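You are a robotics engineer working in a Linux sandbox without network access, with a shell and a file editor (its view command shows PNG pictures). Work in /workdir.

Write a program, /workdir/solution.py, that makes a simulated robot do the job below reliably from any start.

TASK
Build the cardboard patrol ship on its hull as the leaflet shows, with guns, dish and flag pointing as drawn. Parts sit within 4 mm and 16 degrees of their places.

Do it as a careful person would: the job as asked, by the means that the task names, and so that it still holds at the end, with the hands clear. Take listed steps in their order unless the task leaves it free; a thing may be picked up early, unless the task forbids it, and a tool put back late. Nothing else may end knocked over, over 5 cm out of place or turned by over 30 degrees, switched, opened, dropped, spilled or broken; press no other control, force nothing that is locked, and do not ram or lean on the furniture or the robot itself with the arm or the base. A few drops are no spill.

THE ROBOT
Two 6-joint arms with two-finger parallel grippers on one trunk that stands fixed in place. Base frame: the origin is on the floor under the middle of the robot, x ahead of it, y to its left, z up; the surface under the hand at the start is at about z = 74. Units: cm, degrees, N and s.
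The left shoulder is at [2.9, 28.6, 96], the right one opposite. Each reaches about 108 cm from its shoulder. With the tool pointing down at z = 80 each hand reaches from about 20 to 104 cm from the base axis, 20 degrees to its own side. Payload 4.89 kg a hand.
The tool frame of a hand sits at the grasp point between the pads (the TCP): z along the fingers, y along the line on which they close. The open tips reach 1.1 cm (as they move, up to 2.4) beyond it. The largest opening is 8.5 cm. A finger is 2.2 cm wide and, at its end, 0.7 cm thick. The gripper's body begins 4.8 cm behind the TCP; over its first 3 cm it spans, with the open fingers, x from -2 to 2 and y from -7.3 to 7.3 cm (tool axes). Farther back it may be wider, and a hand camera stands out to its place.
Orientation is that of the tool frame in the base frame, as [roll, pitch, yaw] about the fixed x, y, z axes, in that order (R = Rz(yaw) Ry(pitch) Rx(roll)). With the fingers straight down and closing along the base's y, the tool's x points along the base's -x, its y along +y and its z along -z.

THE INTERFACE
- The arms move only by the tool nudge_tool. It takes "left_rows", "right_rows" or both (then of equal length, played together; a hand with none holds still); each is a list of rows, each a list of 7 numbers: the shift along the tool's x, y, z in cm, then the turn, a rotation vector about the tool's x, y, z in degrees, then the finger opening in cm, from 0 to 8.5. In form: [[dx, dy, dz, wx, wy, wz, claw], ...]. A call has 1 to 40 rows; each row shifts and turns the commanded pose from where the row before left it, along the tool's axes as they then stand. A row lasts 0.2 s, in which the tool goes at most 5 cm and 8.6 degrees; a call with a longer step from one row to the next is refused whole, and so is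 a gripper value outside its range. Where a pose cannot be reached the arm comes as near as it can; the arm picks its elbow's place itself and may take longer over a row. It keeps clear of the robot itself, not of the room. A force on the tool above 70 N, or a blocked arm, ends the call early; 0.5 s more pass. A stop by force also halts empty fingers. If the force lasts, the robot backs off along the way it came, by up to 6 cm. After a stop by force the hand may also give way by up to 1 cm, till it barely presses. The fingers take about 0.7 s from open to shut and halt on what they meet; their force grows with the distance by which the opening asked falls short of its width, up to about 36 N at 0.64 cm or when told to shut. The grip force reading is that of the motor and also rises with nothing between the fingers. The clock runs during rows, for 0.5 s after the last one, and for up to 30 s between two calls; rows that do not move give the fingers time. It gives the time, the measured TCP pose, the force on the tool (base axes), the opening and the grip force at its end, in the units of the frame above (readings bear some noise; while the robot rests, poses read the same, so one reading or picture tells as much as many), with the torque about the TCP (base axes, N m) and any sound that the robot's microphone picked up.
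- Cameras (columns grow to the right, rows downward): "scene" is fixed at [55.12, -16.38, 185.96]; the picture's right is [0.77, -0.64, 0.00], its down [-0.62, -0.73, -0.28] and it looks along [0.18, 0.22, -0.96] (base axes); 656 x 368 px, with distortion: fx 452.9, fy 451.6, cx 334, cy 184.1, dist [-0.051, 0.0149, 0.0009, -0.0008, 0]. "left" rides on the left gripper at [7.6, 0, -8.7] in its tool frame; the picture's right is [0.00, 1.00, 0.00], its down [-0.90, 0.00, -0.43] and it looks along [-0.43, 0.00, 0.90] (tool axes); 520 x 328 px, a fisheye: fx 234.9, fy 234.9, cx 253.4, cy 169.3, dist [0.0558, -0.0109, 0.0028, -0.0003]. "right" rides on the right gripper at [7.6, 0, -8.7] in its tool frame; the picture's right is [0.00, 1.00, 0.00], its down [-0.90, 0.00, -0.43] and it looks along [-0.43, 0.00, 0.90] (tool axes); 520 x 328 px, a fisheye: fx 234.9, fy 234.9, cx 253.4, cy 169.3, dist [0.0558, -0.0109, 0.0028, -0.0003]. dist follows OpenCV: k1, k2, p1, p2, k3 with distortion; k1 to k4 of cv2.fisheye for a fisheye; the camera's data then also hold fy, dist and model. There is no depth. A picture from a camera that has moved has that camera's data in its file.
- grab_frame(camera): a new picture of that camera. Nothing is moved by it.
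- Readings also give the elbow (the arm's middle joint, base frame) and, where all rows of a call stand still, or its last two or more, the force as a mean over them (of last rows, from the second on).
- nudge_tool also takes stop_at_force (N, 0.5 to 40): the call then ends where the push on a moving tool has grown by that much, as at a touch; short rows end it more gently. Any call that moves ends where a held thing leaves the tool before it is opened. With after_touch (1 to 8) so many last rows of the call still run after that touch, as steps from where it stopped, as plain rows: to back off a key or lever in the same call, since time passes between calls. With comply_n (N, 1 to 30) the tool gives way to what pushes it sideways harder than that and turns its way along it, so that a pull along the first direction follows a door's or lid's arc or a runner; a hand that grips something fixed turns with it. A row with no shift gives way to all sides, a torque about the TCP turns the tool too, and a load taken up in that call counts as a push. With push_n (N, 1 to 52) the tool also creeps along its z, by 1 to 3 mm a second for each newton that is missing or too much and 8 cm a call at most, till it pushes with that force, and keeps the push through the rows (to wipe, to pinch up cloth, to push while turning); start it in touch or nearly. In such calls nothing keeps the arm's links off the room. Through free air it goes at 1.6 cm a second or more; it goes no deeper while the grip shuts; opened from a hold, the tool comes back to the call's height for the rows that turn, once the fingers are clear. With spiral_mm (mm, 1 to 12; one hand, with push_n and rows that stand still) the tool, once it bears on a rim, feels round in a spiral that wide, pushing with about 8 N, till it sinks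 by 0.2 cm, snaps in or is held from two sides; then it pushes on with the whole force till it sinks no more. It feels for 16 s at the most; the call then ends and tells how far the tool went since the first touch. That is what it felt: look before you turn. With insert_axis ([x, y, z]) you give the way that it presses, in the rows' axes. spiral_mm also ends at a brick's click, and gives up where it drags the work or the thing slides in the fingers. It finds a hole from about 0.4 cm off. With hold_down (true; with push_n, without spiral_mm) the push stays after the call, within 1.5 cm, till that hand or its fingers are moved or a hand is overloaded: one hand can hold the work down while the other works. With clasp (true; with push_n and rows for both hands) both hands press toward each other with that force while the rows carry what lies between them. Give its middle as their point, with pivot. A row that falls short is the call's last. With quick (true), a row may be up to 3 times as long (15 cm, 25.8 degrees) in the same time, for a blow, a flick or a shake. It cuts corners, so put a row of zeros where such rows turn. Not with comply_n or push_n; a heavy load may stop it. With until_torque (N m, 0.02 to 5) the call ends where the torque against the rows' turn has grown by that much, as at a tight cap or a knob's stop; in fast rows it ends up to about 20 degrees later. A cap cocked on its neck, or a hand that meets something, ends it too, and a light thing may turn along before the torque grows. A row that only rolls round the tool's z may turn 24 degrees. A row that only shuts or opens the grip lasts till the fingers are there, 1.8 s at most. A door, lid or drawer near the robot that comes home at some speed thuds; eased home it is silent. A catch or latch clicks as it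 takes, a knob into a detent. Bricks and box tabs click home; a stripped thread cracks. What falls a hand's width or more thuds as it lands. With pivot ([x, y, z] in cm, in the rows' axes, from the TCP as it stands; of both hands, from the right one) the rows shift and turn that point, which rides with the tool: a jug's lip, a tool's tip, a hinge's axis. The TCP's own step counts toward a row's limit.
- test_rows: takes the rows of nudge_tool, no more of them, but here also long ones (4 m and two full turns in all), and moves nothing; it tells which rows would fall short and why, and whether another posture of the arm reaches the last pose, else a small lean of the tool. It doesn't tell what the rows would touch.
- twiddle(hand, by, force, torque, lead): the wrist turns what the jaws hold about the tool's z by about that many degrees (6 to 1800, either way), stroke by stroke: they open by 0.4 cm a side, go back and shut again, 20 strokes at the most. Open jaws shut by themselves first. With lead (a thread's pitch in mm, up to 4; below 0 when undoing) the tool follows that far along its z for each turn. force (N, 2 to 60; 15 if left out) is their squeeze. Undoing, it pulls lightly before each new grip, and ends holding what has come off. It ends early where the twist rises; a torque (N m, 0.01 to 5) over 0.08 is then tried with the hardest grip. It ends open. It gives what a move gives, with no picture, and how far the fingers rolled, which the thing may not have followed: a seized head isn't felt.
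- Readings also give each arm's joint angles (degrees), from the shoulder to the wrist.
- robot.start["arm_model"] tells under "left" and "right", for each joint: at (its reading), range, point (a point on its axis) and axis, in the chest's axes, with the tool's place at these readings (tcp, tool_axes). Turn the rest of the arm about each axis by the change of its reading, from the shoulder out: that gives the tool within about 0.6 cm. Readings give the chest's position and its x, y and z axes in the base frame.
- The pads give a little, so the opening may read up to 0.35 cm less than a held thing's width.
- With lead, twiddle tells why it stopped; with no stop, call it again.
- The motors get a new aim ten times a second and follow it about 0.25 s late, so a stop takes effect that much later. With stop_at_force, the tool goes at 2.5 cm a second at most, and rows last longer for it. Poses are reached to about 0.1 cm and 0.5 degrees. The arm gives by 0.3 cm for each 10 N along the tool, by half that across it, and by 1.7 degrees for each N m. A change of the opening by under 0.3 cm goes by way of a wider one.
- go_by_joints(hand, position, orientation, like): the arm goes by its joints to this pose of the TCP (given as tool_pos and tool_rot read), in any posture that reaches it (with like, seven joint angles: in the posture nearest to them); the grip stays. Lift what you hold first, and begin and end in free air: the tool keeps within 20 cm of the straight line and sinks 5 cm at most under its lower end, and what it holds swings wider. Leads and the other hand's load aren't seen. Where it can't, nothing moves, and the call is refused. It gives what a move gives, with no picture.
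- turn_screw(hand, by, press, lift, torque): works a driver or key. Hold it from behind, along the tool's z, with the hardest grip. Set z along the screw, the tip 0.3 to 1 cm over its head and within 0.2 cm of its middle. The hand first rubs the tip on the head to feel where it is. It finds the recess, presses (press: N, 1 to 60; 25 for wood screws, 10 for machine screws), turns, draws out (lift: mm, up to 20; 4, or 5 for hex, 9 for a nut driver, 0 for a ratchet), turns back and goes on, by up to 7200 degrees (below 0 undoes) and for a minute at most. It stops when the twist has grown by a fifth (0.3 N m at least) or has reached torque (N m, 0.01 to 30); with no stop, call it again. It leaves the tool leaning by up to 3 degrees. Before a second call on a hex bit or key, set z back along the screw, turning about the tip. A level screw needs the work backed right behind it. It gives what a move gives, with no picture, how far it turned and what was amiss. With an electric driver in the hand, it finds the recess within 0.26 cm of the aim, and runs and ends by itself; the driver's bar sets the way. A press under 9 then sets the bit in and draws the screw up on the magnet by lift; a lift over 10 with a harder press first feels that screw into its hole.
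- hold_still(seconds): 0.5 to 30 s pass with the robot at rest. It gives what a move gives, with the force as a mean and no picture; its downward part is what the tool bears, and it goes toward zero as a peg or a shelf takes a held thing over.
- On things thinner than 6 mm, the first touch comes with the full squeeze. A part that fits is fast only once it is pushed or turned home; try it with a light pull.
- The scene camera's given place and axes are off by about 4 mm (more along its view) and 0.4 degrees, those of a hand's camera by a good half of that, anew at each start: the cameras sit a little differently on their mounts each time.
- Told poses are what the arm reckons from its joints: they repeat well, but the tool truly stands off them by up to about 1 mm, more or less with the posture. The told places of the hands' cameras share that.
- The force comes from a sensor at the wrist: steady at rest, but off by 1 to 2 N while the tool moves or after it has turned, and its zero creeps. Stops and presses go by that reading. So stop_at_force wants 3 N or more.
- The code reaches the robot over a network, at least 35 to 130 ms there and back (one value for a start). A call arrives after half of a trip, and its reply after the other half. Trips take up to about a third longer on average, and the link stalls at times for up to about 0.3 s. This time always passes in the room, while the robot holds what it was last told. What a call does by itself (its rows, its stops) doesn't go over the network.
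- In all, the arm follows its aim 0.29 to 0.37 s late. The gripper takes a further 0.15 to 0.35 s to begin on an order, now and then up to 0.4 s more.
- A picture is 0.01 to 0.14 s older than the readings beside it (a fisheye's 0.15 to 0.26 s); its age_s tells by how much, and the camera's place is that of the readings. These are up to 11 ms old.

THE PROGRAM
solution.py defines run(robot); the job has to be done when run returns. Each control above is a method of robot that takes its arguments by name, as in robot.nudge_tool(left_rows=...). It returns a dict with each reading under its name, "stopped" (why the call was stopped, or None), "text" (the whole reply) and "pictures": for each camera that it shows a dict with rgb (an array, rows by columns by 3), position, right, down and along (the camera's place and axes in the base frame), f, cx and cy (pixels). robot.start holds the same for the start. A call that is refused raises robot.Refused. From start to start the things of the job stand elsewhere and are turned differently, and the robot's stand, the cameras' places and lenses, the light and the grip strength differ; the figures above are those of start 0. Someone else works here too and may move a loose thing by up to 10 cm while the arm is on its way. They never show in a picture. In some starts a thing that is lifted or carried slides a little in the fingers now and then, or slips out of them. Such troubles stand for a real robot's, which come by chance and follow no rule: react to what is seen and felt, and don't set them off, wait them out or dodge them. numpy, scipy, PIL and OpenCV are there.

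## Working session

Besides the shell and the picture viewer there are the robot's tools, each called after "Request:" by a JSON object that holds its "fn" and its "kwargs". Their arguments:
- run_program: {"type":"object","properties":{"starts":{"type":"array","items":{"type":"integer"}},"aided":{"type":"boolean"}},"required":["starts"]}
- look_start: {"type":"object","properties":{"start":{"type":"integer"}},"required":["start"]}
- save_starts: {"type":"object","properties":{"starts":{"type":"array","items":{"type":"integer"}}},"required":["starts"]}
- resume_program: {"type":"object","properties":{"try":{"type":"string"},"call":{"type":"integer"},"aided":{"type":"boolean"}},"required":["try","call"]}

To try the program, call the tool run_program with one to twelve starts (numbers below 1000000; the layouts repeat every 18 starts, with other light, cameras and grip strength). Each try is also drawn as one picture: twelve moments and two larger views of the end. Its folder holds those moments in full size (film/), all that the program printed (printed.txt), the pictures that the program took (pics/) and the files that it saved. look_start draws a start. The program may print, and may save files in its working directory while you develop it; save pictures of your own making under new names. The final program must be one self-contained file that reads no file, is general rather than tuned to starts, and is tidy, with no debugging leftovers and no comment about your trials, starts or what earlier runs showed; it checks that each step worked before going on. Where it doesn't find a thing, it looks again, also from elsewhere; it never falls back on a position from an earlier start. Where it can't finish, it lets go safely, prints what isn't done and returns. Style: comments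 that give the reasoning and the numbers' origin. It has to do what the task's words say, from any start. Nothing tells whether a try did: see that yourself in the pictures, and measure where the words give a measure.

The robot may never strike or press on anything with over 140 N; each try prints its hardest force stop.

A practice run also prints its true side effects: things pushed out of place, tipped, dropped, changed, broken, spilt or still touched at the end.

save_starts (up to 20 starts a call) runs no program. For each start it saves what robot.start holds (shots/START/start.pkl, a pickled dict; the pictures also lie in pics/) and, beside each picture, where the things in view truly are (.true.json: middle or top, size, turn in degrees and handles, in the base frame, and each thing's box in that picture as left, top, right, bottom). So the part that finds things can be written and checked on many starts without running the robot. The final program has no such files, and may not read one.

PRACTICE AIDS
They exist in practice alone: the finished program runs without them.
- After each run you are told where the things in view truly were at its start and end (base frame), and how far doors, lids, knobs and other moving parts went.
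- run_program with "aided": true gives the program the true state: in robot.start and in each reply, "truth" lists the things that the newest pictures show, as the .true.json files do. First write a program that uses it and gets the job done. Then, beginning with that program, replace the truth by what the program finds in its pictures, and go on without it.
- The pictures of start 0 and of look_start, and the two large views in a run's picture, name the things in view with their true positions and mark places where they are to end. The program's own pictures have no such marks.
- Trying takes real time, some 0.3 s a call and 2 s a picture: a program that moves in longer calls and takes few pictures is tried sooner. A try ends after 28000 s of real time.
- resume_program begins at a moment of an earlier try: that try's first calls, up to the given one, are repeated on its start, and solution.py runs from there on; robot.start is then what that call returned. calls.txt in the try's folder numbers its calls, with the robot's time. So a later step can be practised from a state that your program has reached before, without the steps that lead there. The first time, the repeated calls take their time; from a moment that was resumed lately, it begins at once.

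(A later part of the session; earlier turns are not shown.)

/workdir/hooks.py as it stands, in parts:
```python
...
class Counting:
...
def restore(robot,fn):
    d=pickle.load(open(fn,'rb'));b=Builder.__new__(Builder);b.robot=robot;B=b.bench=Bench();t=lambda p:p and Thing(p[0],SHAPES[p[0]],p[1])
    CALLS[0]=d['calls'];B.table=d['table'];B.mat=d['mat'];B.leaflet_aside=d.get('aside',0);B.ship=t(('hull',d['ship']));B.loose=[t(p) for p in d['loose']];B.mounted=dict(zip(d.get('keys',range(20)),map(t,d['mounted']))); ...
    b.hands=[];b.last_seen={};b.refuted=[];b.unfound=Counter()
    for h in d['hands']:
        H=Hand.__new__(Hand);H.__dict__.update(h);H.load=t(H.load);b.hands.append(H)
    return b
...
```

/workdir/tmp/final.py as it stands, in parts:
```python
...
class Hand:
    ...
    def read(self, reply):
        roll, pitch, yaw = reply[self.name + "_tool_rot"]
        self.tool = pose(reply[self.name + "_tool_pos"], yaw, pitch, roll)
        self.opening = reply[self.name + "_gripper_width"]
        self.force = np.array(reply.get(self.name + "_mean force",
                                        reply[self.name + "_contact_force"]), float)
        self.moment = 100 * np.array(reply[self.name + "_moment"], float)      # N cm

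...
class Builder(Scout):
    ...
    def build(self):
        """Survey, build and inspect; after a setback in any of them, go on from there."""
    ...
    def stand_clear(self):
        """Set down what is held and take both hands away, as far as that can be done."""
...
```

```bash
cd /workdir && sed -n 1880,2281p solution.py
```

```text
        if name in self.last_seen:
            last = self.last_seen.pop(name)
            yield around(last, low)
            if ship.distance([last])[0] < 10:
                yield around(last, high)
        for hand in self.hands:
            self.park(hand)
        yield self.on_table([name], self.sweep(), self.area(20), tumbled=True, guesses=MANY)
        for x, y in ((-11, 0), (11, 0), (14, 12), (-14, 12), (-14, -12), (14, -12)):
            yield around(apply(ship.T, [x, y, 0]), low if y else high)

    def seek(self, name):
        """Look for a part until a close look bears a find out. Tells whether one did."""
        for rated in self.sightings(name):
            rated.sort(key=lambda pair: -pair[0])
            for least in (0.32, 0.4, 0.4):
                if rated and rated[0][0] > least:
                    place = rated[0][1].middle
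                    if self.take_stock(rated[0][1]):
                        return True
                    rated = [pair for pair in rated[1:] if math.dist(pair[1].middle, place) > 2]
        return False


# ---------------------------------------------------------------------------
# Building
# ---------------------------------------------------------------------------


class Builder(Scout):
    """Takes the parts to their places."""

    def __init__(self, robot):
        super().__init__(robot)
        self.unfound = Counter()        # vain searches, by the part's name
        self.hull_slid = False

    def overhead(self, hand, T, opening):
        """A pose beside T from which the camera looks straight down past it."""
        aside = (T - T @ hand.mount)[:3, 3] * [1, 1, 0]
        for share in (1.0, 0.6, 0.3):
            P = shifted(T, share * aside)
            if hand.reaches(P) and self.bench.raised(hand, P, [opening], 1.2) is P:
                return P
        return hand.drawn_in(shifted(T, 2 * UP))

    def pick(self, part, take):
        """Come down on the part in three stages, looking at it after each, and grip it."""
        bench, hand, grip, views = self.bench, take.hand, take.grip, []
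        aslant = take.standoff[:2].any()
        hover = take.standoff if aslant else (part.height + 1) * UP

        def tool_at(shift):
            return shifted(part.T @ grip.T, shift)

        def confirm(least):
            view = self.look(hand)
            if Edges(part, view, bench.things()).share > 0.3:
                views.append(view)
                refit(part, views, bench.things(), (1, 1, 0.1 if views[1:] else 0.01, 0.1, 0.1, 15))
                if likeness(part, [view], bench.things()) < least:
                    raise Trouble("it is not where it was")

        lookout = self.overhead(hand, tool_at(take.standoff + 1.5 * UP), take.opening)
        self.travel(hand, lookout, take.opening)
        retreat = None
        try:
            # The nearer the hand, the deeper the part lies in its shade.
            confirm(0.3 if part.examined else 0.5)
            self.travel(hand, tool_at(hover))
            confirm(0.25 if part.examined else 0.35)
            if not part.examined and self.may_be_reversed(part, views):
                raise Trouble("it may point the other way")
            retreat = hand.aim
            self.glide(hand, tool_at(0), 0.5, stop_at_force=8)
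            confirm(0.2)
            self.fingers(hand, 0 if grip.rough else grip.width - SQUEEZE)
            # The pads give by up to 0.35 cm.
            if hand.is_empty or not grip.rough and abs(hand.opening - grip.width) > 0.35:
                self.fingers(hand, take.opening)
                raise Trouble("the fingers did not shut on it")
        except Trouble:
            self.forget(part)
            if retreat is not None:
                self.glide(hand, retreat)
            raise
        # The pads turn the part square to them and bring it to their middle.
        tips = pose([0, 0, tip_reach(grip.width)])
        off = untwist(inverse(hand.tool @ tips) @ tool_at(0) @ tips) * [1, 0, 1, 0, 1, 0]
        hand.load = part.at(tips @ twist(off) @ inverse(grip.held @ tips))
        bench.loose.remove(part)
        if aslant:
            self.glide(hand, retreat)

    def may_be_reversed(self, part, views):
        """From afar, some parts look much the same either way round."""
        if PERIOD[part.name] < 360:
            return False
        middle = pose(part.shape.middle)
        other = part.at(part.T @ middle @ pose(yaw=180) @ inverse(middle))
        others = [thing for thing in self.bench.things() if thing is not part]
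        fit([(other, views)], others)
        return support(other, views, others) > support(part, views, others) - 0.02

    def look_with_load(self, hand):
        """A picture past the held part, in which it is also checked that the part has not slid."""
        view, axes = self.look(hand), hand.tool[:3, :3]
        held = hand.load.at(hand.tool @ hand.load.T)

        def fitted(sinkings, leeway):
            tries = [held.at(shifted(held.T, -sunk * UP)) for sunk in sinkings]
            for attempt in tries:
                fit([(attempt, [view])], (), leeway, (3, 2, 1.2, 0.9), axes)
            scores = [support(attempt, [view]) for attempt in tries]
            return max(scores), tries[np.argmax(scores)]

        # It may sit as it did, have sunk, or have twisted. A freer fit always does a little
        # better, so it is believed only where it does so clearly.
        fits = [fitted([0], (0.005, 0.1, 0.005, 0.1, 0.1, 0.1)),
                fitted([0, 0.5, 1], (0.005, 0.1, 0.5, 0.1, 0.1, 0.1)),
                fitted([0, 0.5, 1], (0.5, 0.1, 0.5, 0.1, 15, 0.1))]
        case = np.argmax([score - 0.1 * k for k, (score, _) in enumerate(fits)])
        score, seen = fits[case]
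        if score > 0.25:
            hand.load.T = inverse(hand.tool) @ seen.T
        if score < 0.25 or case == 2:
            raise Trouble("it has slid in the fingers")
        view.covers.append(seen)
        return view

    def lay(self, plan):
        """Set the held part down on the table, and see how it has come to lie."""
        bench, hand = self.bench, plan.take.hand
        down = plan.goal @ inverse(hand.load.T)
        tips = apply(down, hand_bulk(round(hand.opening + 0.5, 1)).corners)[:, 2].min()
        down = shifted(down, max(0, bench.table + 0.1 - tips) * UP)
        self.travel(hand, shifted(down, 3 * UP))
        self.play({hand: hand.path(hand.aim, down, 0.15)}, stop_at_force=4)
        part = self.let_go(hand, plan.opening).at(plan.goal)
        self.take_stock(part)

    def let_go(self, hand, opening):
        part, hand.load = hand.load.at(hand.tool @ hand.load.T), None
        self.last_seen[part.name] = part.middle
        self.fingers(hand, max(opening, hand.opening + 0.5))
        self.glide(hand, shifted(hand.aim, (part.height + 1.5) * UP))
        return part

    def empty_hands(self):
        """Set down what a hand still holds after some trouble."""
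        for hand in [hand for hand in self.hands if hand.load]:
            self.fingers(hand, hand.asked)      # by now they have shut, if it has gone
            held, T = hand.load.at(hand.tool @ hand.load.T), inverse(hand.load.T)
            take = Take(0, hand, Grip(0, T, T, hand.opening, True), None, None)
            spots = free_spots(self.bench, self.hands, held)
            plans = (plan_setting_down(self.bench, held, take, spots, rest)
                     for rest in sorted(rests(held.name), key=lambda R: -R[2, :3] @ held.T[2, :3]))
            as_it_hangs = shifted(held.T, spots[0] - [*held.middle[:2], held.corners[:, 2].min()])
            self.lay(next(filter(None, plans), Plan(0, take, as_it_hangs, hand.opening + 1)))

    def parent(self, step):
        return next(thing for thing in (self.bench.ship, *self.bench.on_ship())
                    if thing.name == step.parent)

    def sight_seat(self, hand, step, turn):
        """Bring the held part over its seat, looking twice on the way. Gives the seat's pose."""
        ship, views = self.bench.ship, []
        for height in (6, step.depth + 1):
            T = shifted(self.parent(step).T @ step.seat @ turn @ inverse(hand.load.T), height * UP)
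            self.travel(hand, T if views else self.overhead(hand, T, hand.opening))
            views.append(self.look_with_load(hand))
            self.follow_ship(views)
        parent = self.parent(step)
        level = (parent.T @ step.seat)[2, 3] - ship.T[2, 3] + self.bench.table
        if parent is not ship:
            # Parts have some play on their pegs, and it adds up toward the masthead.
            fit([(parent, views)], [ship], (0.05, 0.05, 0.02, 0.02, 0.02, 1), (1.5, 0.9))
        seat = parent.T @ step.seat
        # The parts' sizes tell the height, but for the arm's own error of up to 0.1 cm.
        seat[2, 3] = np.clip(seat[2, 3], level - 0.1, level + 0.1)
        return seat

    def probe(self, hand, T, depth):
        """Lower the part just past the taper of its peg, toward the tool pose T.

        The arm gives, so a miss presses with about 13 N. Gives None if the part went
        on freely, else the way to which it wants to go (zero: nothing tells).
        """
        above, below = (shifted(T, (depth + z) * UP) for z in (0.25, -0.4))
        for _ in range(2):
            self.glide(hand, above, 0.5)
            if np.linalg.norm((hand.tool - above)[:2, 3]) < 0.08:
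                break
        hand.tare, moment = hand.force, hand.moment
        self.play({hand: hand.path(hand.aim, below, 0.15) + [below] * 2})
        force, moment = hand.force - hand.tare, hand.moment - moment
        if force[2] < 2.5:
            return None
        if hand.load.name == "tube bundle":
            # Its flat ends meet the slot's rim squarely; the torque tells which end does.
            lever = np.cross(force, moment) / (force @ force) * [1, 1, 0]
            if np.linalg.norm(lever) > 1.2:
                along = (T @ hand.load.T)[:3, 1]
                return -along * np.sign(along @ lever)
        on_taper = hand.tool[2, 3] - below[2, 3] < 0.34 and np.hypot(*force[:2]) > 0.25 * force[2]
        return unit(force * [1, 1, 0]) * on_taper

    def ease_home(self, hand, T):
        """Lower the part the rest of the way. Tells whether it met its seat, at about T.

        Steps of 0.35 cm keep the push under 12 N, the last ones of 0.12 cm under 6 N. After
        each the hand gives way to the peg: the arm bends by 0.015 cm for each newton from the
        side. A push is needed, since the mast platform tips until the mast is pressed onto it.
        """
        for _ in range(12):
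            push, over = hand.force - hand.tare, hand.tool[2, 3] - T[2, 3]
            if over < -0.3 or (over < 0.2 and push[2] > 2):
                break
            T = shifted(T, np.clip(0.015 * push, -0.1, 0.1) * [1, 1, 0])
            aimed = hand.aim[2, 3] - T[2, 3]
            goal = shifted(T, max(over - 0.35, min(aimed - 0.12, 0.05)) * UP)
            self.play({hand: hand.path(hand.aim, goal, 0.2) + [goal] * 2})
        return abs(over) < 0.3

    def insert(self, step, plan):
        """Bring the held part onto its pegs, let go, and look at how it sits."""
        bench, hand = self.bench, plan.take.hand
        turn = pose(yaw=yaw_of(inverse(self.parent(step).T @ step.seat) @ plan.goal))
        # A peg's taper leads in from 0.18 cm off, so the tries are 0.2 cm apart.
        for x, y in ((0, 0), (0, 0), (0.2, 0), (-0.2, 0), (0, 0.2), (0, -0.2)):
            seat = self.sight_seat(hand, step, turn)
            aside = apply(pose(yaw=yaw_and_lean(hand.aim)[0]), [x, y, 0])
            T = shifted(seat @ turn @ inverse(hand.load.T), aside)
            for _ in range(4):
                way = self.probe(hand, T, step.depth)
                if way is None or not way.any():
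                    break
                T = shifted(T, 0.08 * way)
            if way is None:
                break
            self.glide(hand, shifted(T, (step.depth + 1) * UP))
        else:
            raise Trouble("it does not go on")
        home = self.ease_home(hand, T)
        part = self.let_go(hand, plan.opening).at(seat)
        views = [self.look(hand)]
        fit([(part, views)], bench.things(), (0.1, 0.1, 0.1, 1, 1, 5))
        # One picture does if it has the part within about half of what is allowed.
        if home and apart(part.T, seat)[0] < 0.22 and support(part, views, bench.things()) > 0.38:
            bench.loose.append(part.at(seat))
        else:
            self.take_stock(part)

    def accept(self, number):
        """Count the step as done if a part has been seen to sit in its place."""
        bench, step = self.bench, LEAFLET[number]
        seat = self.parent(step).T @ step.seat
        for part in bench.named(step.name):
            shift, turn = misplacement(part, seat)
            if shift < 0.3 and turn < 10:       # the task allows 0.4 cm and 16 degrees
                bench.loose.remove(part)
                bench.mounted[number] = part.at(inverse(bench.ship.T) @ seat)
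                bench.rebuild_ship()
                return True
        return False

    def slide_hull(self, place):
        """The hull's ends overhang the table too low for the fingers. As a last resort it is
        slid off the place where a part may have rolled, and only once, so that it stays near."""
        plan = not self.hull_slid and plan_sliding(self.bench, self.hands, place)
        if not plan:
            return
        ship, (hand, path) = self.bench.ship, plan
        self.hull_slid = True
        self.travel(hand, shifted(path[0], 6 * UP), WIDE)
        try:
            self.glide(hand, path[0], 0.5, stop_at_force=8)
            self.fingers(hand, STERN_WIDTH - SQUEEZE / 2)
            if hand.is_empty:
                raise Trouble("the fingers did not shut on the hull")
            self.follow({hand: path}, stop_at_force=8)
        finally:
            moved = hand.tool @ inverse(path[0]) @ ship.T
            ship.T = pose([*moved[:2, 3], ship.T[2, 3]], yaw_of(moved))
            self.fingers(hand, WIDE)
            self.glide(hand, shifted(hand.aim, 6 * UP))
        self.follow_ship(self.look_round(ship.T[:3, 3] + (ship.height + 9) * UP, 4))

    def find_missing(self, wanted):
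        """Parts whose place is unknown are looked for at once, lest the hand meet them."""
        bench = self.bench
        for name in dict.fromkeys([wanted, *PINCHES]):
            due = sum(step.name == name for k, step in enumerate(LEAFLET) if k not in bench.mounted)
            while len(bench.named(name)) < due and self.unfound[name] < (
                    2 if name == wanted and not bench.named(name) else 1):
                if self.unfound[name]:
                    # What shows nowhere may be under the stern.
                    self.last_seen[name] = apply(bench.ship.T, [17, 0, 0])
                    self.slide_hull(self.last_seen[name])
                self.unfound[name] += not self.seek(name)
        bench.stray = False

    def advance(self, step):
        """Mount the part, or else make one move that brings that nearer."""
        bench, seat = self.bench, self.parent(step).T @ step.seat
        part = min(bench.named(step.name), key=lambda p: np.linalg.norm(p.middle - seat[:3, 3]))
        direct = plan_mounting(bench, self.hands, part, seat)
        plan = direct or plan_relay(bench, self.hands, part, seat)
        if not plan:
            part, plan = plan_making_room(bench, self.hands, part)
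        if not plan:
            self.forget(part)
            if part.corners[:, 2].min() < bench.table + 0.5 and part.gap([bench.ship], 3) < 3:
                self.slide_hull(part.middle)
            raise OutOfReach("no hand can get at it")
        try:
            self.pick(part, plan.take)
            if direct:
                self.insert(step, plan)
            else:
                self.lay(plan)
        except Trouble:
            bench.failed.append(plan.take)
            raise

    def mount(self, number):
        """A part that falls on its back takes four rounds; there is room for three such falls."""
        step, self.bench.failed, unreached = LEAFLET[number], [], 0
        for _ in range(14):
            try:
                self.empty_hands()
                self.find_missing(step.name)
                if not self.bench.named(step.name):
                    break
                if self.accept(number):
                    return
                self.advance(step)
                if self.accept(number):
                    return
            except Trouble as trouble:
                print(f"{step.name}: {trouble}")
                unreached += isinstance(trouble, OutOfReach)
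                if unreached == 2:
                    raise
        lack = "mounted" if self.bench.named(step.name) else "found"
        raise Trouble(f"the {step.name} could not be {lack}")

    def inspect(self):
        """Look the whole ship over. What is not seen in its place counts as undone again."""
        bench, ship = self.bench, self.bench.ship
        hand, views = self.hands[bool(ship.middle[1] < 0)], []
        for x in (-9, 10):
            views += self.look_round(apply(ship.T, [x, 0, ship.height + 2.5]), 3, hand)
        self.follow_ship(views)
        for number in sorted(bench.mounted, reverse=True):
            part = bench.mounted[number].at(ship.T @ bench.mounted[number].T)
            fit([(part, views)], [ship], (0.05, 0.05, 0.05, 0.5, 0.5, 3), (1.5, 0.9))
            # A part that bears another is largely hidden by it, and needs no further proof.
            bears = any(LEAFLET[k].parent == part.name for k in bench.mounted)
            if not bears and support(part, views, [ship]) < 0.35:
                del bench.mounted[number]
                bench.rebuild_ship()
                self.take_stock(part)

    def build(self):
        """Survey, build and inspect; after a setback in any of them, go on from there."""
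        surveyed = False
        for _ in range(4):
            try:
                if not surveyed:
                    self.survey()
                    surveyed = True
                for number in range(len(LEAFLET)):
                    if number not in self.bench.mounted:
                        self.mount(number)
                self.inspect()
                if len(self.bench.mounted) == len(LEAFLET):
                    return
            except (Trouble, ValueError, IndexError, cv2.error) as trouble:
                # Pictures that leave a fit nothing to work on are a setback like any other.
                print(f"Setback: {trouble}")
                self.stand_clear()

    def stand_clear(self):
        """Set down what is held and take both hands away, as far as that can be done."""
        parking = [functools.partial(self.park, hand) for hand in self.hands]
        for action in (self.empty_hands, *parking):
            try:
                action()
            except Trouble as trouble:
                print(f"While standing clear: {trouble}")


def run(robot):
    builder = Builder(robot)
    try:
        builder.build()
    finally:
        builder.stand_clear()
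        undone = [step.name for k, step in enumerate(LEAFLET) if k not in builder.bench.mounted]
        print("Not mounted: " + ", ".join(undone) if undone else "All parts are mounted.")
```

```bash
cd /workdir && cat tmp/try94.py; cat mk.sh; ls src; sed -n 335,350p runs/029_start94/calls.txt | cut -c1-200
```

```text
def run(robot):
    robot=Counting(robot);b=restore(robot,'/workdir/tmp/s94.pkl');b.bench.berth=b.bench.ship.T
    for h in b.hands: h.read(robot.start);h.aim=h.tool;h.asked=min(h.opening,8.5)
    b.last_seen['radome']=apply(b.bench.ship.T,[18,0,0])
    try:
        b.swing_stern();b.mount(13)
    except Exception:
        import traceback;traceback.print_exc(file=sys.stdout)
    b.stand_clear()
    print('\n'*3000)
#!/bin/bash
# usage: mk.sh [extra files]  -> solution.py with DEV lines kept
cat src/*.py "$@" > solution.py; python -m py_compile solution.py
a_geom.py
b_kit.py
c_view.py
d_fit.py
e0_mat.py
e1_find.py
e2_cloud.py
f_arm.py
g_bench.py
h_rig.py
i_scout.py
j_build.py
335 596.6 s nudge_tool
336 596.7 s grab_frame
337 600.1 s nudge_tool
338 600.2 s grab_frame
339 603.8 s nudge_tool
340 603.9 s grab_frame
341 607.5 s nudge_tool
342 607.6 s grab_frame
343 611.0 s nudge_tool
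344 611.2 s grab_frame
345 631.5 s nudge_tool
346 631.6 s grab_frame
347 634.9 s nudge_tool
348 635.0 s grab_frame
349 638.6 s nudge_tool
350 638.7 s grab_frame
```

```bash
cd /workdir && cat hooks.py | head -120; cat endpics.py
```

```text
# ---- development hooks ----
import pickle,time,sys
np.set_printoptions(precision=2,suppress=True,linewidth=200)
CALLS=[0,0.0]
def log(*a): print('%4d'%CALLS[0],*[('%.2f'%x if isinstance(x,(float,np.floating)) else x) for x in a],flush=True)
def diff(A,B):
    d=untwist(inverse(A)@B);return '[%.2f %.2f %.2f|%.1f %.1f %.1f]'%(*d[:3],*np.degrees(d[3:]))
class Counting:
    def __init__(s,r): s.r=r;s.start=r.start;s.Refused=r.Refused
    def __getattr__(s,n):
        def f(**k):
            CALLS[0]+=1;rep=getattr(s.r,n)(**k);CALLS[1]=rep.get('clock',CALLS[1])
            extra={a:b for a,b in rep.items() if not a.startswith(('left_','right_','chest','left j','right j')) and not a.startswith('stopped in') and a not in('text','pictures','stopped','clock','taken','truth')}
            if extra: log('   extra',extra)
            if n=='grab_frame': s.pic=rep['pictures'][k['camera']]
            return rep
        return f
def dump(b,tag):
    if tag in DUMPED: return
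    DUMPED.append(tag)
    t=lambda p:p and (p.name,p.T)
    pickle.dump(dict(calls=CALLS[0],table=b.bench.table,mat=b.bench.mat,aside=b.bench.leaflet_aside,ship=b.bench.ship.T,loose=[t(p) for p in b.bench.loose],mounted=[t(p) for p in b.bench.mounted.values()],keys=list(b.bench.mounted),
       hands=[{**h.__dict__,'load':t(h.load)} for h in b.hands]),open('state_%s.pkl'%tag,'wb'))
    log('CHECKPOINT',tag,'clock',CALLS[1],'cpu',time.process_time(),'MB',__import__('resource').getrusage(0).ru_maxrss//1024)
def restore(robot,fn):
    d=pickle.load(open(fn,'rb'));b=Builder.__new__(Builder);b.robot=robot;B=b.bench=Bench();t=lambda p:p and Thing(p[0],SHAPES[p[0]],p[1])
    CALLS[0]=d['calls'];B.table=d['table'];B.mat=d['mat'];B.leaflet_aside=d.get('aside',0);B.ship=t(('hull',d['ship']));B.loose=[t(p) for p in d['loose']];B.mounted=dict(zip(d.get('keys',range(20)),map(t,d['mounted'])));B.rebuild_ship()
    b.hands=[];b.last_seen={};b.refuted=[];b.unfound=Counter()
    for h in d['hands']:
        H=Hand.__new__(Hand);H.__dict__.update(h);H.load=t(H.load);b.hands.append(H)
    return b
_look=Rig.look
def look(s,hand):
    v=_look(s,hand)
    with open('views.pkl','ab') as f: pickle.dump(dict(call=CALLS[0],hand=hand.name,pic={**s.robot.pic,'rgb':cv2.imencode('.png',s.robot.pic['rgb'])[1]},tools={h.name:(h.tool,h.opening,h.load and (h.load.name,h.load.T)) for h in s.hands}),f)
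    return v
Rig.look=look
_mount=Builder.mount
def mount(s,n):
    if n>=UNTIL or n in SKIP or LEAFLET[n].parent not in ['hull']+[p.name for p in s.bench.mounted.values()]: return
    dump(s,n)
    try:_mount(s,n)
    except Trouble as e:
        log('FAILED',e)
        if not RESUME and not PRACTICE: raise
        SKIP.append(n)
SKIP=[];PRACTICE=False;DUMPED=[]
DROP=[];UNTIL=20;RNG=np.random.default_rng();OVER=0.5
_insert=Builder.insert
def insert(s,step,plan):
    # practice drop of my own: open the fingers somewhere on the way
    k=[i for i,x in enumerate(LEAFLET) if x is step][0]
    if k in DROP:
        DROP.remove(k);h=plan.take.hand;T=plan.goal@inverse(h.load.T);over=RNG.random()<OVER
        d=apply(pose(yaw=yaw_of(s.bench.ship.T)),[RNG.uniform(-6,6),RNG.uniform(-4.5,4.5) if over else RNG.choice([-1,1])*RNG.uniform(5,12),RNG.uniform(2,6) if over else 6])
        if not over: P=h.path(h.aim,T,1);T=P[int(len(P)*RNG.random()**1.3)];d=[0,0,max((plan.goal@inverse(h.load.T))[2,3]+6,84.5)-T[2,3]]
        T=s.bench.raised(h,h.drawn_in(shifted(T,d)@pose(pitch=RNG.normal()*8,roll=RNG.normal()*5)),[h.opening+1],1.5);s.travel(h,T);a=h.asked;ld=h.load;h.load=None
        log('PRACTICEDROP',apply(inverse(s.bench.ship.T),T[:3,3]));s.fingers(h,a+1.6);h.load=ld;s.fingers(h,a)
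    _insert(s,step,plan)
Builder.insert=insert
Builder.mount=mount
_inspect=Builder.inspect
def inspect(s):
    dump(s,20)
    if UNTIL==20:_inspect(s)
    else: raise KeyboardInterrupt
Builder.inspect=inspect
_run=run
RESUME=None
def run(robot):
    global Builder
    robot=Counting(robot)
    if RESUME:
        b=restore(robot,RESUME);b.survey=lambda:None;Builder=lambda r:b
    try: _run(robot)
    except KeyboardInterrupt: pass
    except Exception:
        import traceback;traceback.print_exc(file=sys.stdout)
    print('\n'*3000)
# crops of the ship's fore and aft part from the last pictures of each try: python endpics.py RUN s:x:y:yaw ...
import sys,glob,json,cv2,numpy as np
def view(d,c,yaw,lx,z):
    a=np.radians(yaw);ax=np.array([np.cos(a),np.sin(a),0]);ay=np.array([-ax[1],ax[0],0]);p=np.r_[c,z]+lx*ax
    fs=sorted(glob.glob(d+'/pics/*.json'),key=lambda f:int(f.split('/')[-1].split('_')[0]))[-12:]
    want=p+np.sign(lx)*7*ax
    f=min(fs,key=lambda f:np.linalg.norm((np.array(json.load(open(f))['position'])-want)[:2]));j=json.load(open(f));im=cv2.imread(f[:-5]+'.png')
    u,v=np.meshgrid(np.linspace(-10,10,330),np.linspace(4.6,-4.6,152));P=p+u[...,None]*ax+v[...,None]*ay-j['position']
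    q=P@np.array([j['right'],j['down'],j['along']]).T;r=np.hypot(q[...,0],q[...,1]);t=np.arctan2(r,q[...,2]);k=j['dist'];t=t*(1+k[0]*t**2+k[1]*t**4+k[2]*t**6+k[3]*t**8)
    o=cv2.remap(im,(q[...,0]/r*t*j['f']+j['cx']).astype('f'),(q[...,1]/r*t*j['fy']+j['cy']).astype('f'),cv2.INTER_CUBIC)
    return (255*(o/255)**.7).astype('uint8')
rows=[]
for a in sys.argv[2:]:
    s,x,y,yaw=a.split(':');d=f'runs/{sys.argv[1]}_start{s}'
    o=np.hstack([view(d,[float(x),float(y)],float(yaw),lx,83) for lx in(-9,12)]);cv2.putText(o,s,(3,18),0,.6,(0,0,255),2);rows.append(np.pad(o,((2,2),(4,4),(0,0))))
if len(rows)%2:rows.append(rows[0]*0)
cv2.imwrite('tmp/end.png',np.vstack([np.hstack(rows[i:i+2]) for i in range(0,len(rows),2)]))
```

```bash
cd /workdir && cat > tmp/try94.py <<'E'
def run(robot):
    robot=Counting(robot);b=restore(robot,'/workdir/tmp/s94.pkl');b.bench.berth=b.bench.ship.T
    for h in b.hands: h.read(robot.start);h.aim=h.tool;h.asked=min(h.opening,8.5)
    b.hull_slid=False;b.survey=lambda:None
    print([p.name for p in b.bench.loose],list(b.bench.mounted))
    try:
        b.build()
    except Exception:
        import traceback;traceback.print_exc(file=sys.stdout)
    b.stand_clear()
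    print(b.hull_slid,sorted(b.bench.mounted))
    print('\n'*3000)
E
./mk.sh hooks.py tmp/try94.py
```

```text
(no output)
```

Request:
{"fn": "resume_program", "kwargs": {"try": "029_start94", "call": 343}}

```text
start 94: the program ran to its end; ended at 1570 s after 403 calls; force stops 0; side effects: none; picture: runs/033_start94/film.png
truly, at the start (base frame, cm): model hull middle [63.5, 8.0, 77.6], turned -90.0 degrees; deckhouse middle [76.0, 36.2, 75.8], turned -92.0 degrees; bridge middle [73.8, 24.7, 75.9], turned -68.0 degrees; mast tower middle [48.5, 10.2, 77.1], turned -101.0 degrees; mast platform middle [93.0, -19.4, 75.0], turned 118.0 degrees; mast middle [73.3, 14.0, 76.1], turned 26.0 degrees; radar dish middle [86.2, 6.4, 75.6], turned 178.0 degrees; red flag middle [75.9, -7.8, 76.2], turned -130.0 degrees; radome middle [76.1, -25.3, 75.1], turned -105.0 degrees; gun platform middle [45.2, 35.0, 75.6], turned 67.0 degrees; main gun middle [50.7, 17.6, 74.9], turned 76.0 degrees; anchor locker middle [58.0, -19.3, 74.7], turned 148.0 degrees; tube cradle middle [81.7, 22.0, 74.7], turned -93.0 degrees; tube bundle middle [83.0, 14.6, 74.7], turned -117.0 degrees; tube bundle middle [44.0, 19.7, 74.7], turned 133.0 degrees; hangar middle [75.6, -0.9, 75.8], turned 35.0 degrees
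truly, at the end (base frame, cm): model hull middle [60.4, 10.7, 77.6], turned -114.0 degrees; deckhouse middle [61.6, 13.5, 81.8], turned -114.0 degrees; bridge middle [60.8, 11.7, 84.3], turned -114.0 degrees; mast tower middle [60.1, 10.1, 88.1], turned -25.0 degrees; mast platform middle [60.4, 10.9, 90.0], turned -115.0 degrees; mast middle [60.1, 10.1, 92.1], turned -24.0 degrees; radar dish middle [61.1, 12.4, 91.6], turned -115.0 degrees; red flag middle [59.9, 9.6, 95.4], turned -116.0 degrees; radome middle [61.4, 13.1, 86.1], turned -89.0 degrees; gun platform middle [65.3, 21.7, 81.6], turned 66.0 degrees; main gun middle [66.2, 23.6, 83.1], turned -114.0 degrees; anchor locker middle [67.1, 25.9, 80.7], turned 156.0 degrees; tube cradle middle [58.0, 5.2, 80.7], turned -114.0 degrees; tube bundle middle [58.6, 6.6, 81.7], turned -114.0 degrees; tube bundle middle [57.4, 3.9, 81.7], turned 66.0 degrees; hangar middle [55.5, -0.3, 81.8], turned -114.0 degrees
```

```bash
cd /workdir && cp final_v4.py solution.py && grep -v '^$' runs/033_start94/printed.txt | tail -40 | cut -c1-200; grep -n -B3 -A6 '^PERIOD' solution.py
```

```text
 375    mv r 3 [60.14 10.   95.66] e [ 0.07 -0.01  0.02] 0.05 F [-0.42 -0.26  1.79] M [ 1. -5. -4.] w 2.32 
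 376    mv r 8 [ 60.11  10.03 101.56] e [0.04 0.02 0.03] 0.05 F [-0.67 -0.19 -0.22] M [ 3.  0. -3.] w 2.32 
 377   SEATED [0.04 0.04 0.07|-0.1 -0.7 -0.5] 0.77
 377 CHECKPOINT 20 clock 1508.90 cpu 206.65 MB 279
 378    mv r 23 [ 41.97 -59.99 109.96] e [-0.03  0.01 -0.04] 0.30 F [ 1.17 -1.95 -3.62] M [15. 17. 12.] w 2.32 
 379    mv l 27 [ 66.94  19.78 100.07] e [-0.02  0.01 -0.  ] 0.33 F [1.19 2.26 1.17] M [-9. 15. 11.] w 8.53 
 381    mv l 11 [ 64.69  21.66 100.05] e [ 0.05 -0.01 -0.02] 0.28 F [0.83 1.84 0.65] M [-12.  13.   9.] w 8.53 
 383    mv l 11 [ 61.83  20.64 100.08] e [-0.    0.02  0.01] 0.19 F [0.39 1.54 0.73] M [-7.  2.  6.] w 8.53 
 385    mv l 11 [ 61.35  17.67 100.06] e [ 0.01  0.01 -0.02] 0.15 F [0.1  1.26 0.07] M [-5.  5.  1.] w 8.53 
 387    mv l 11 [ 63.68  15.76 100.05] e [ 0.02  0.01 -0.02] 0.20 F [-0.46  0.1   0.02] M [ 0. -4.  0.] w 8.53 
 389    mv l 11 [ 66.46  16.86 100.08] e [-0.    0.05  0.01] 0.16 F [-0.57 -0.39 -0.3 ] M [ 7. -5.  0.] w 8.53 
 391    mv l 12 [ 57.94  -1.15 100.1 ] e [-0.07 -0.01  0.03] 0.31 F [-0.12 -0.05 -0.06] M [ 0.  0. -1.] w 8.53 
 393    mv l 13 [ 55.02  -1.26 100.08] e [0.   0.04 0.01] 0.20 F [ 0.2   0.27 -0.01] M [1. 7. 1.] w 8.53 
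 395    mv l 11 [ 53.35   1.21 100.03] e [-0.03 -0.01 -0.04] 0.34 F [0.55 0.9  0.57] M [-3. 10.  3.] w 8.53 
 397    mv l 13 [ 54.74   3.85 101.51] e [ 0.   -0.04 -0.06] 0.24 F [0.34 1.32 0.76] M [-6.  3.  7.] w 8.53 
 399    mv l 13 [ 57.75   4.08 100.11] e [0.02 0.03 0.04] 0.20 F [1.06 2.22 1.23] M [-14.  16.  10.] w 8.53 
 401    mv l 15 [ 59.38   1.54 100.09] e [0.01 0.   0.02] 0.14 F [1.57 2.25 1.27] M [-16.  20.  12.] w 8.53 
 402   ship [-0.16 -0.15 -0.14|0.0 0.1 0.1] [-0.16 -0.15 -0.14|0.0 0.0 0.1] [60.41 10.7  73.85] 0.57 0.59
 402 INSPECT 19 0.53 [0.03 0.02 0.08|0.3 -0.3 -3.2]
 402 INSPECT 18 0.55 [0.02 0.00 0.10|-0.2 0.3 -0.9]
 402 INSPECT 17 0.52 [0.05 -0.01 0.06|-0.1 -1.2 0.4]
 402 INSPECT 16 0.58 [0.04 -0.09 0.03|-0.3 -0.4 -0.5]
 402 INSPECT 15 0.47 [0.01 -0.07 0.02|-0.2 -0.1 -2.0]
 402 INSPECT 14 0.61 [-0.07 0.05 -0.02|-0.2 0.2 -0.2]
 402 INSPECT 13 0.69 [0.07 -0.03 -0.02|-0.3 0.0 -0.5]
 402 INSPECT 12 0.62 [-0.00 0.03 -0.04|0.1 0.6 -0.7]
 402 INSPECT 11 0.61 [0.01 -0.04 -0.04|0.0 0.4 0.1]
 402 INSPECT 10 0.62 [0.05 -0.00 -0.04|0.1 0.2 -0.0]
 402 INSPECT 9 0.63 [0.07 -0.01 -0.03|0.0 0.3 -0.8]
 402 INSPECT 8 0.57 [-0.01 -0.03 -0.05|-0.2 0.1 -0.6]
 402 INSPECT 7 0.67 [-0.00 0.02 -0.01|0.2 0.3 0.1]
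 402 INSPECT 6 0.74 [0.01 0.01 -0.06|-0.1 -0.6 0.2]
 402 INSPECT 5 0.59 [0.00 0.00 0.06|0.2 -0.2 -0.3]
 402 INSPECT 4 0.59 [-0.01 0.01 0.06|0.2 -0.3 -0.9]
 402 INSPECT 3 0.60 [0.04 -0.02 -0.01|-0.2 -0.4 -0.0]
 402 INSPECT 2 0.61 [-0.05 0.01 -0.11|0.6 0.3 -0.3]
 402 INSPECT 1 0.57 [-0.07 0.02 -0.06|-0.3 0.1 -0.7]
 402 INSPECT 0 0.55 [-0.11 -0.04 -0.05|-0.2 -0.1 0.8]
 403    mv l 30 [ 42.05  59.99 110.07] e [ 0.05 -0.01  0.07] 0.10 F [0.35 1.15 0.47] M [1. 9. 4.] w 8.53 
True [0, 1, 2, 3, 4, 5, 6, 7, 8, 9, 10, 11, 12, 13, 14, 15, 16, 17, 18, 19]
345-}.items()}
346-
347-# The turn about its upright after which a part is the same again.
348:PERIOD = dict.fromkeys(SHAPES, 360) | {
349-    "anchor locker": 90, "mast tower": 90, "mast": 90, "radome": 90,
350-    "gun platform": 180, "tube cradle": 180, "tube bundle": 180, "helideck": 180}
351-
352-# The leaflet's steps 2 to 12, in their order: the part, what it goes on, where in the
353-# frame of that, and how deep its peg or slot is. Only the hangar's guns point aft.
354-Step = namedtuple("Step", "name parent seat depth")
```

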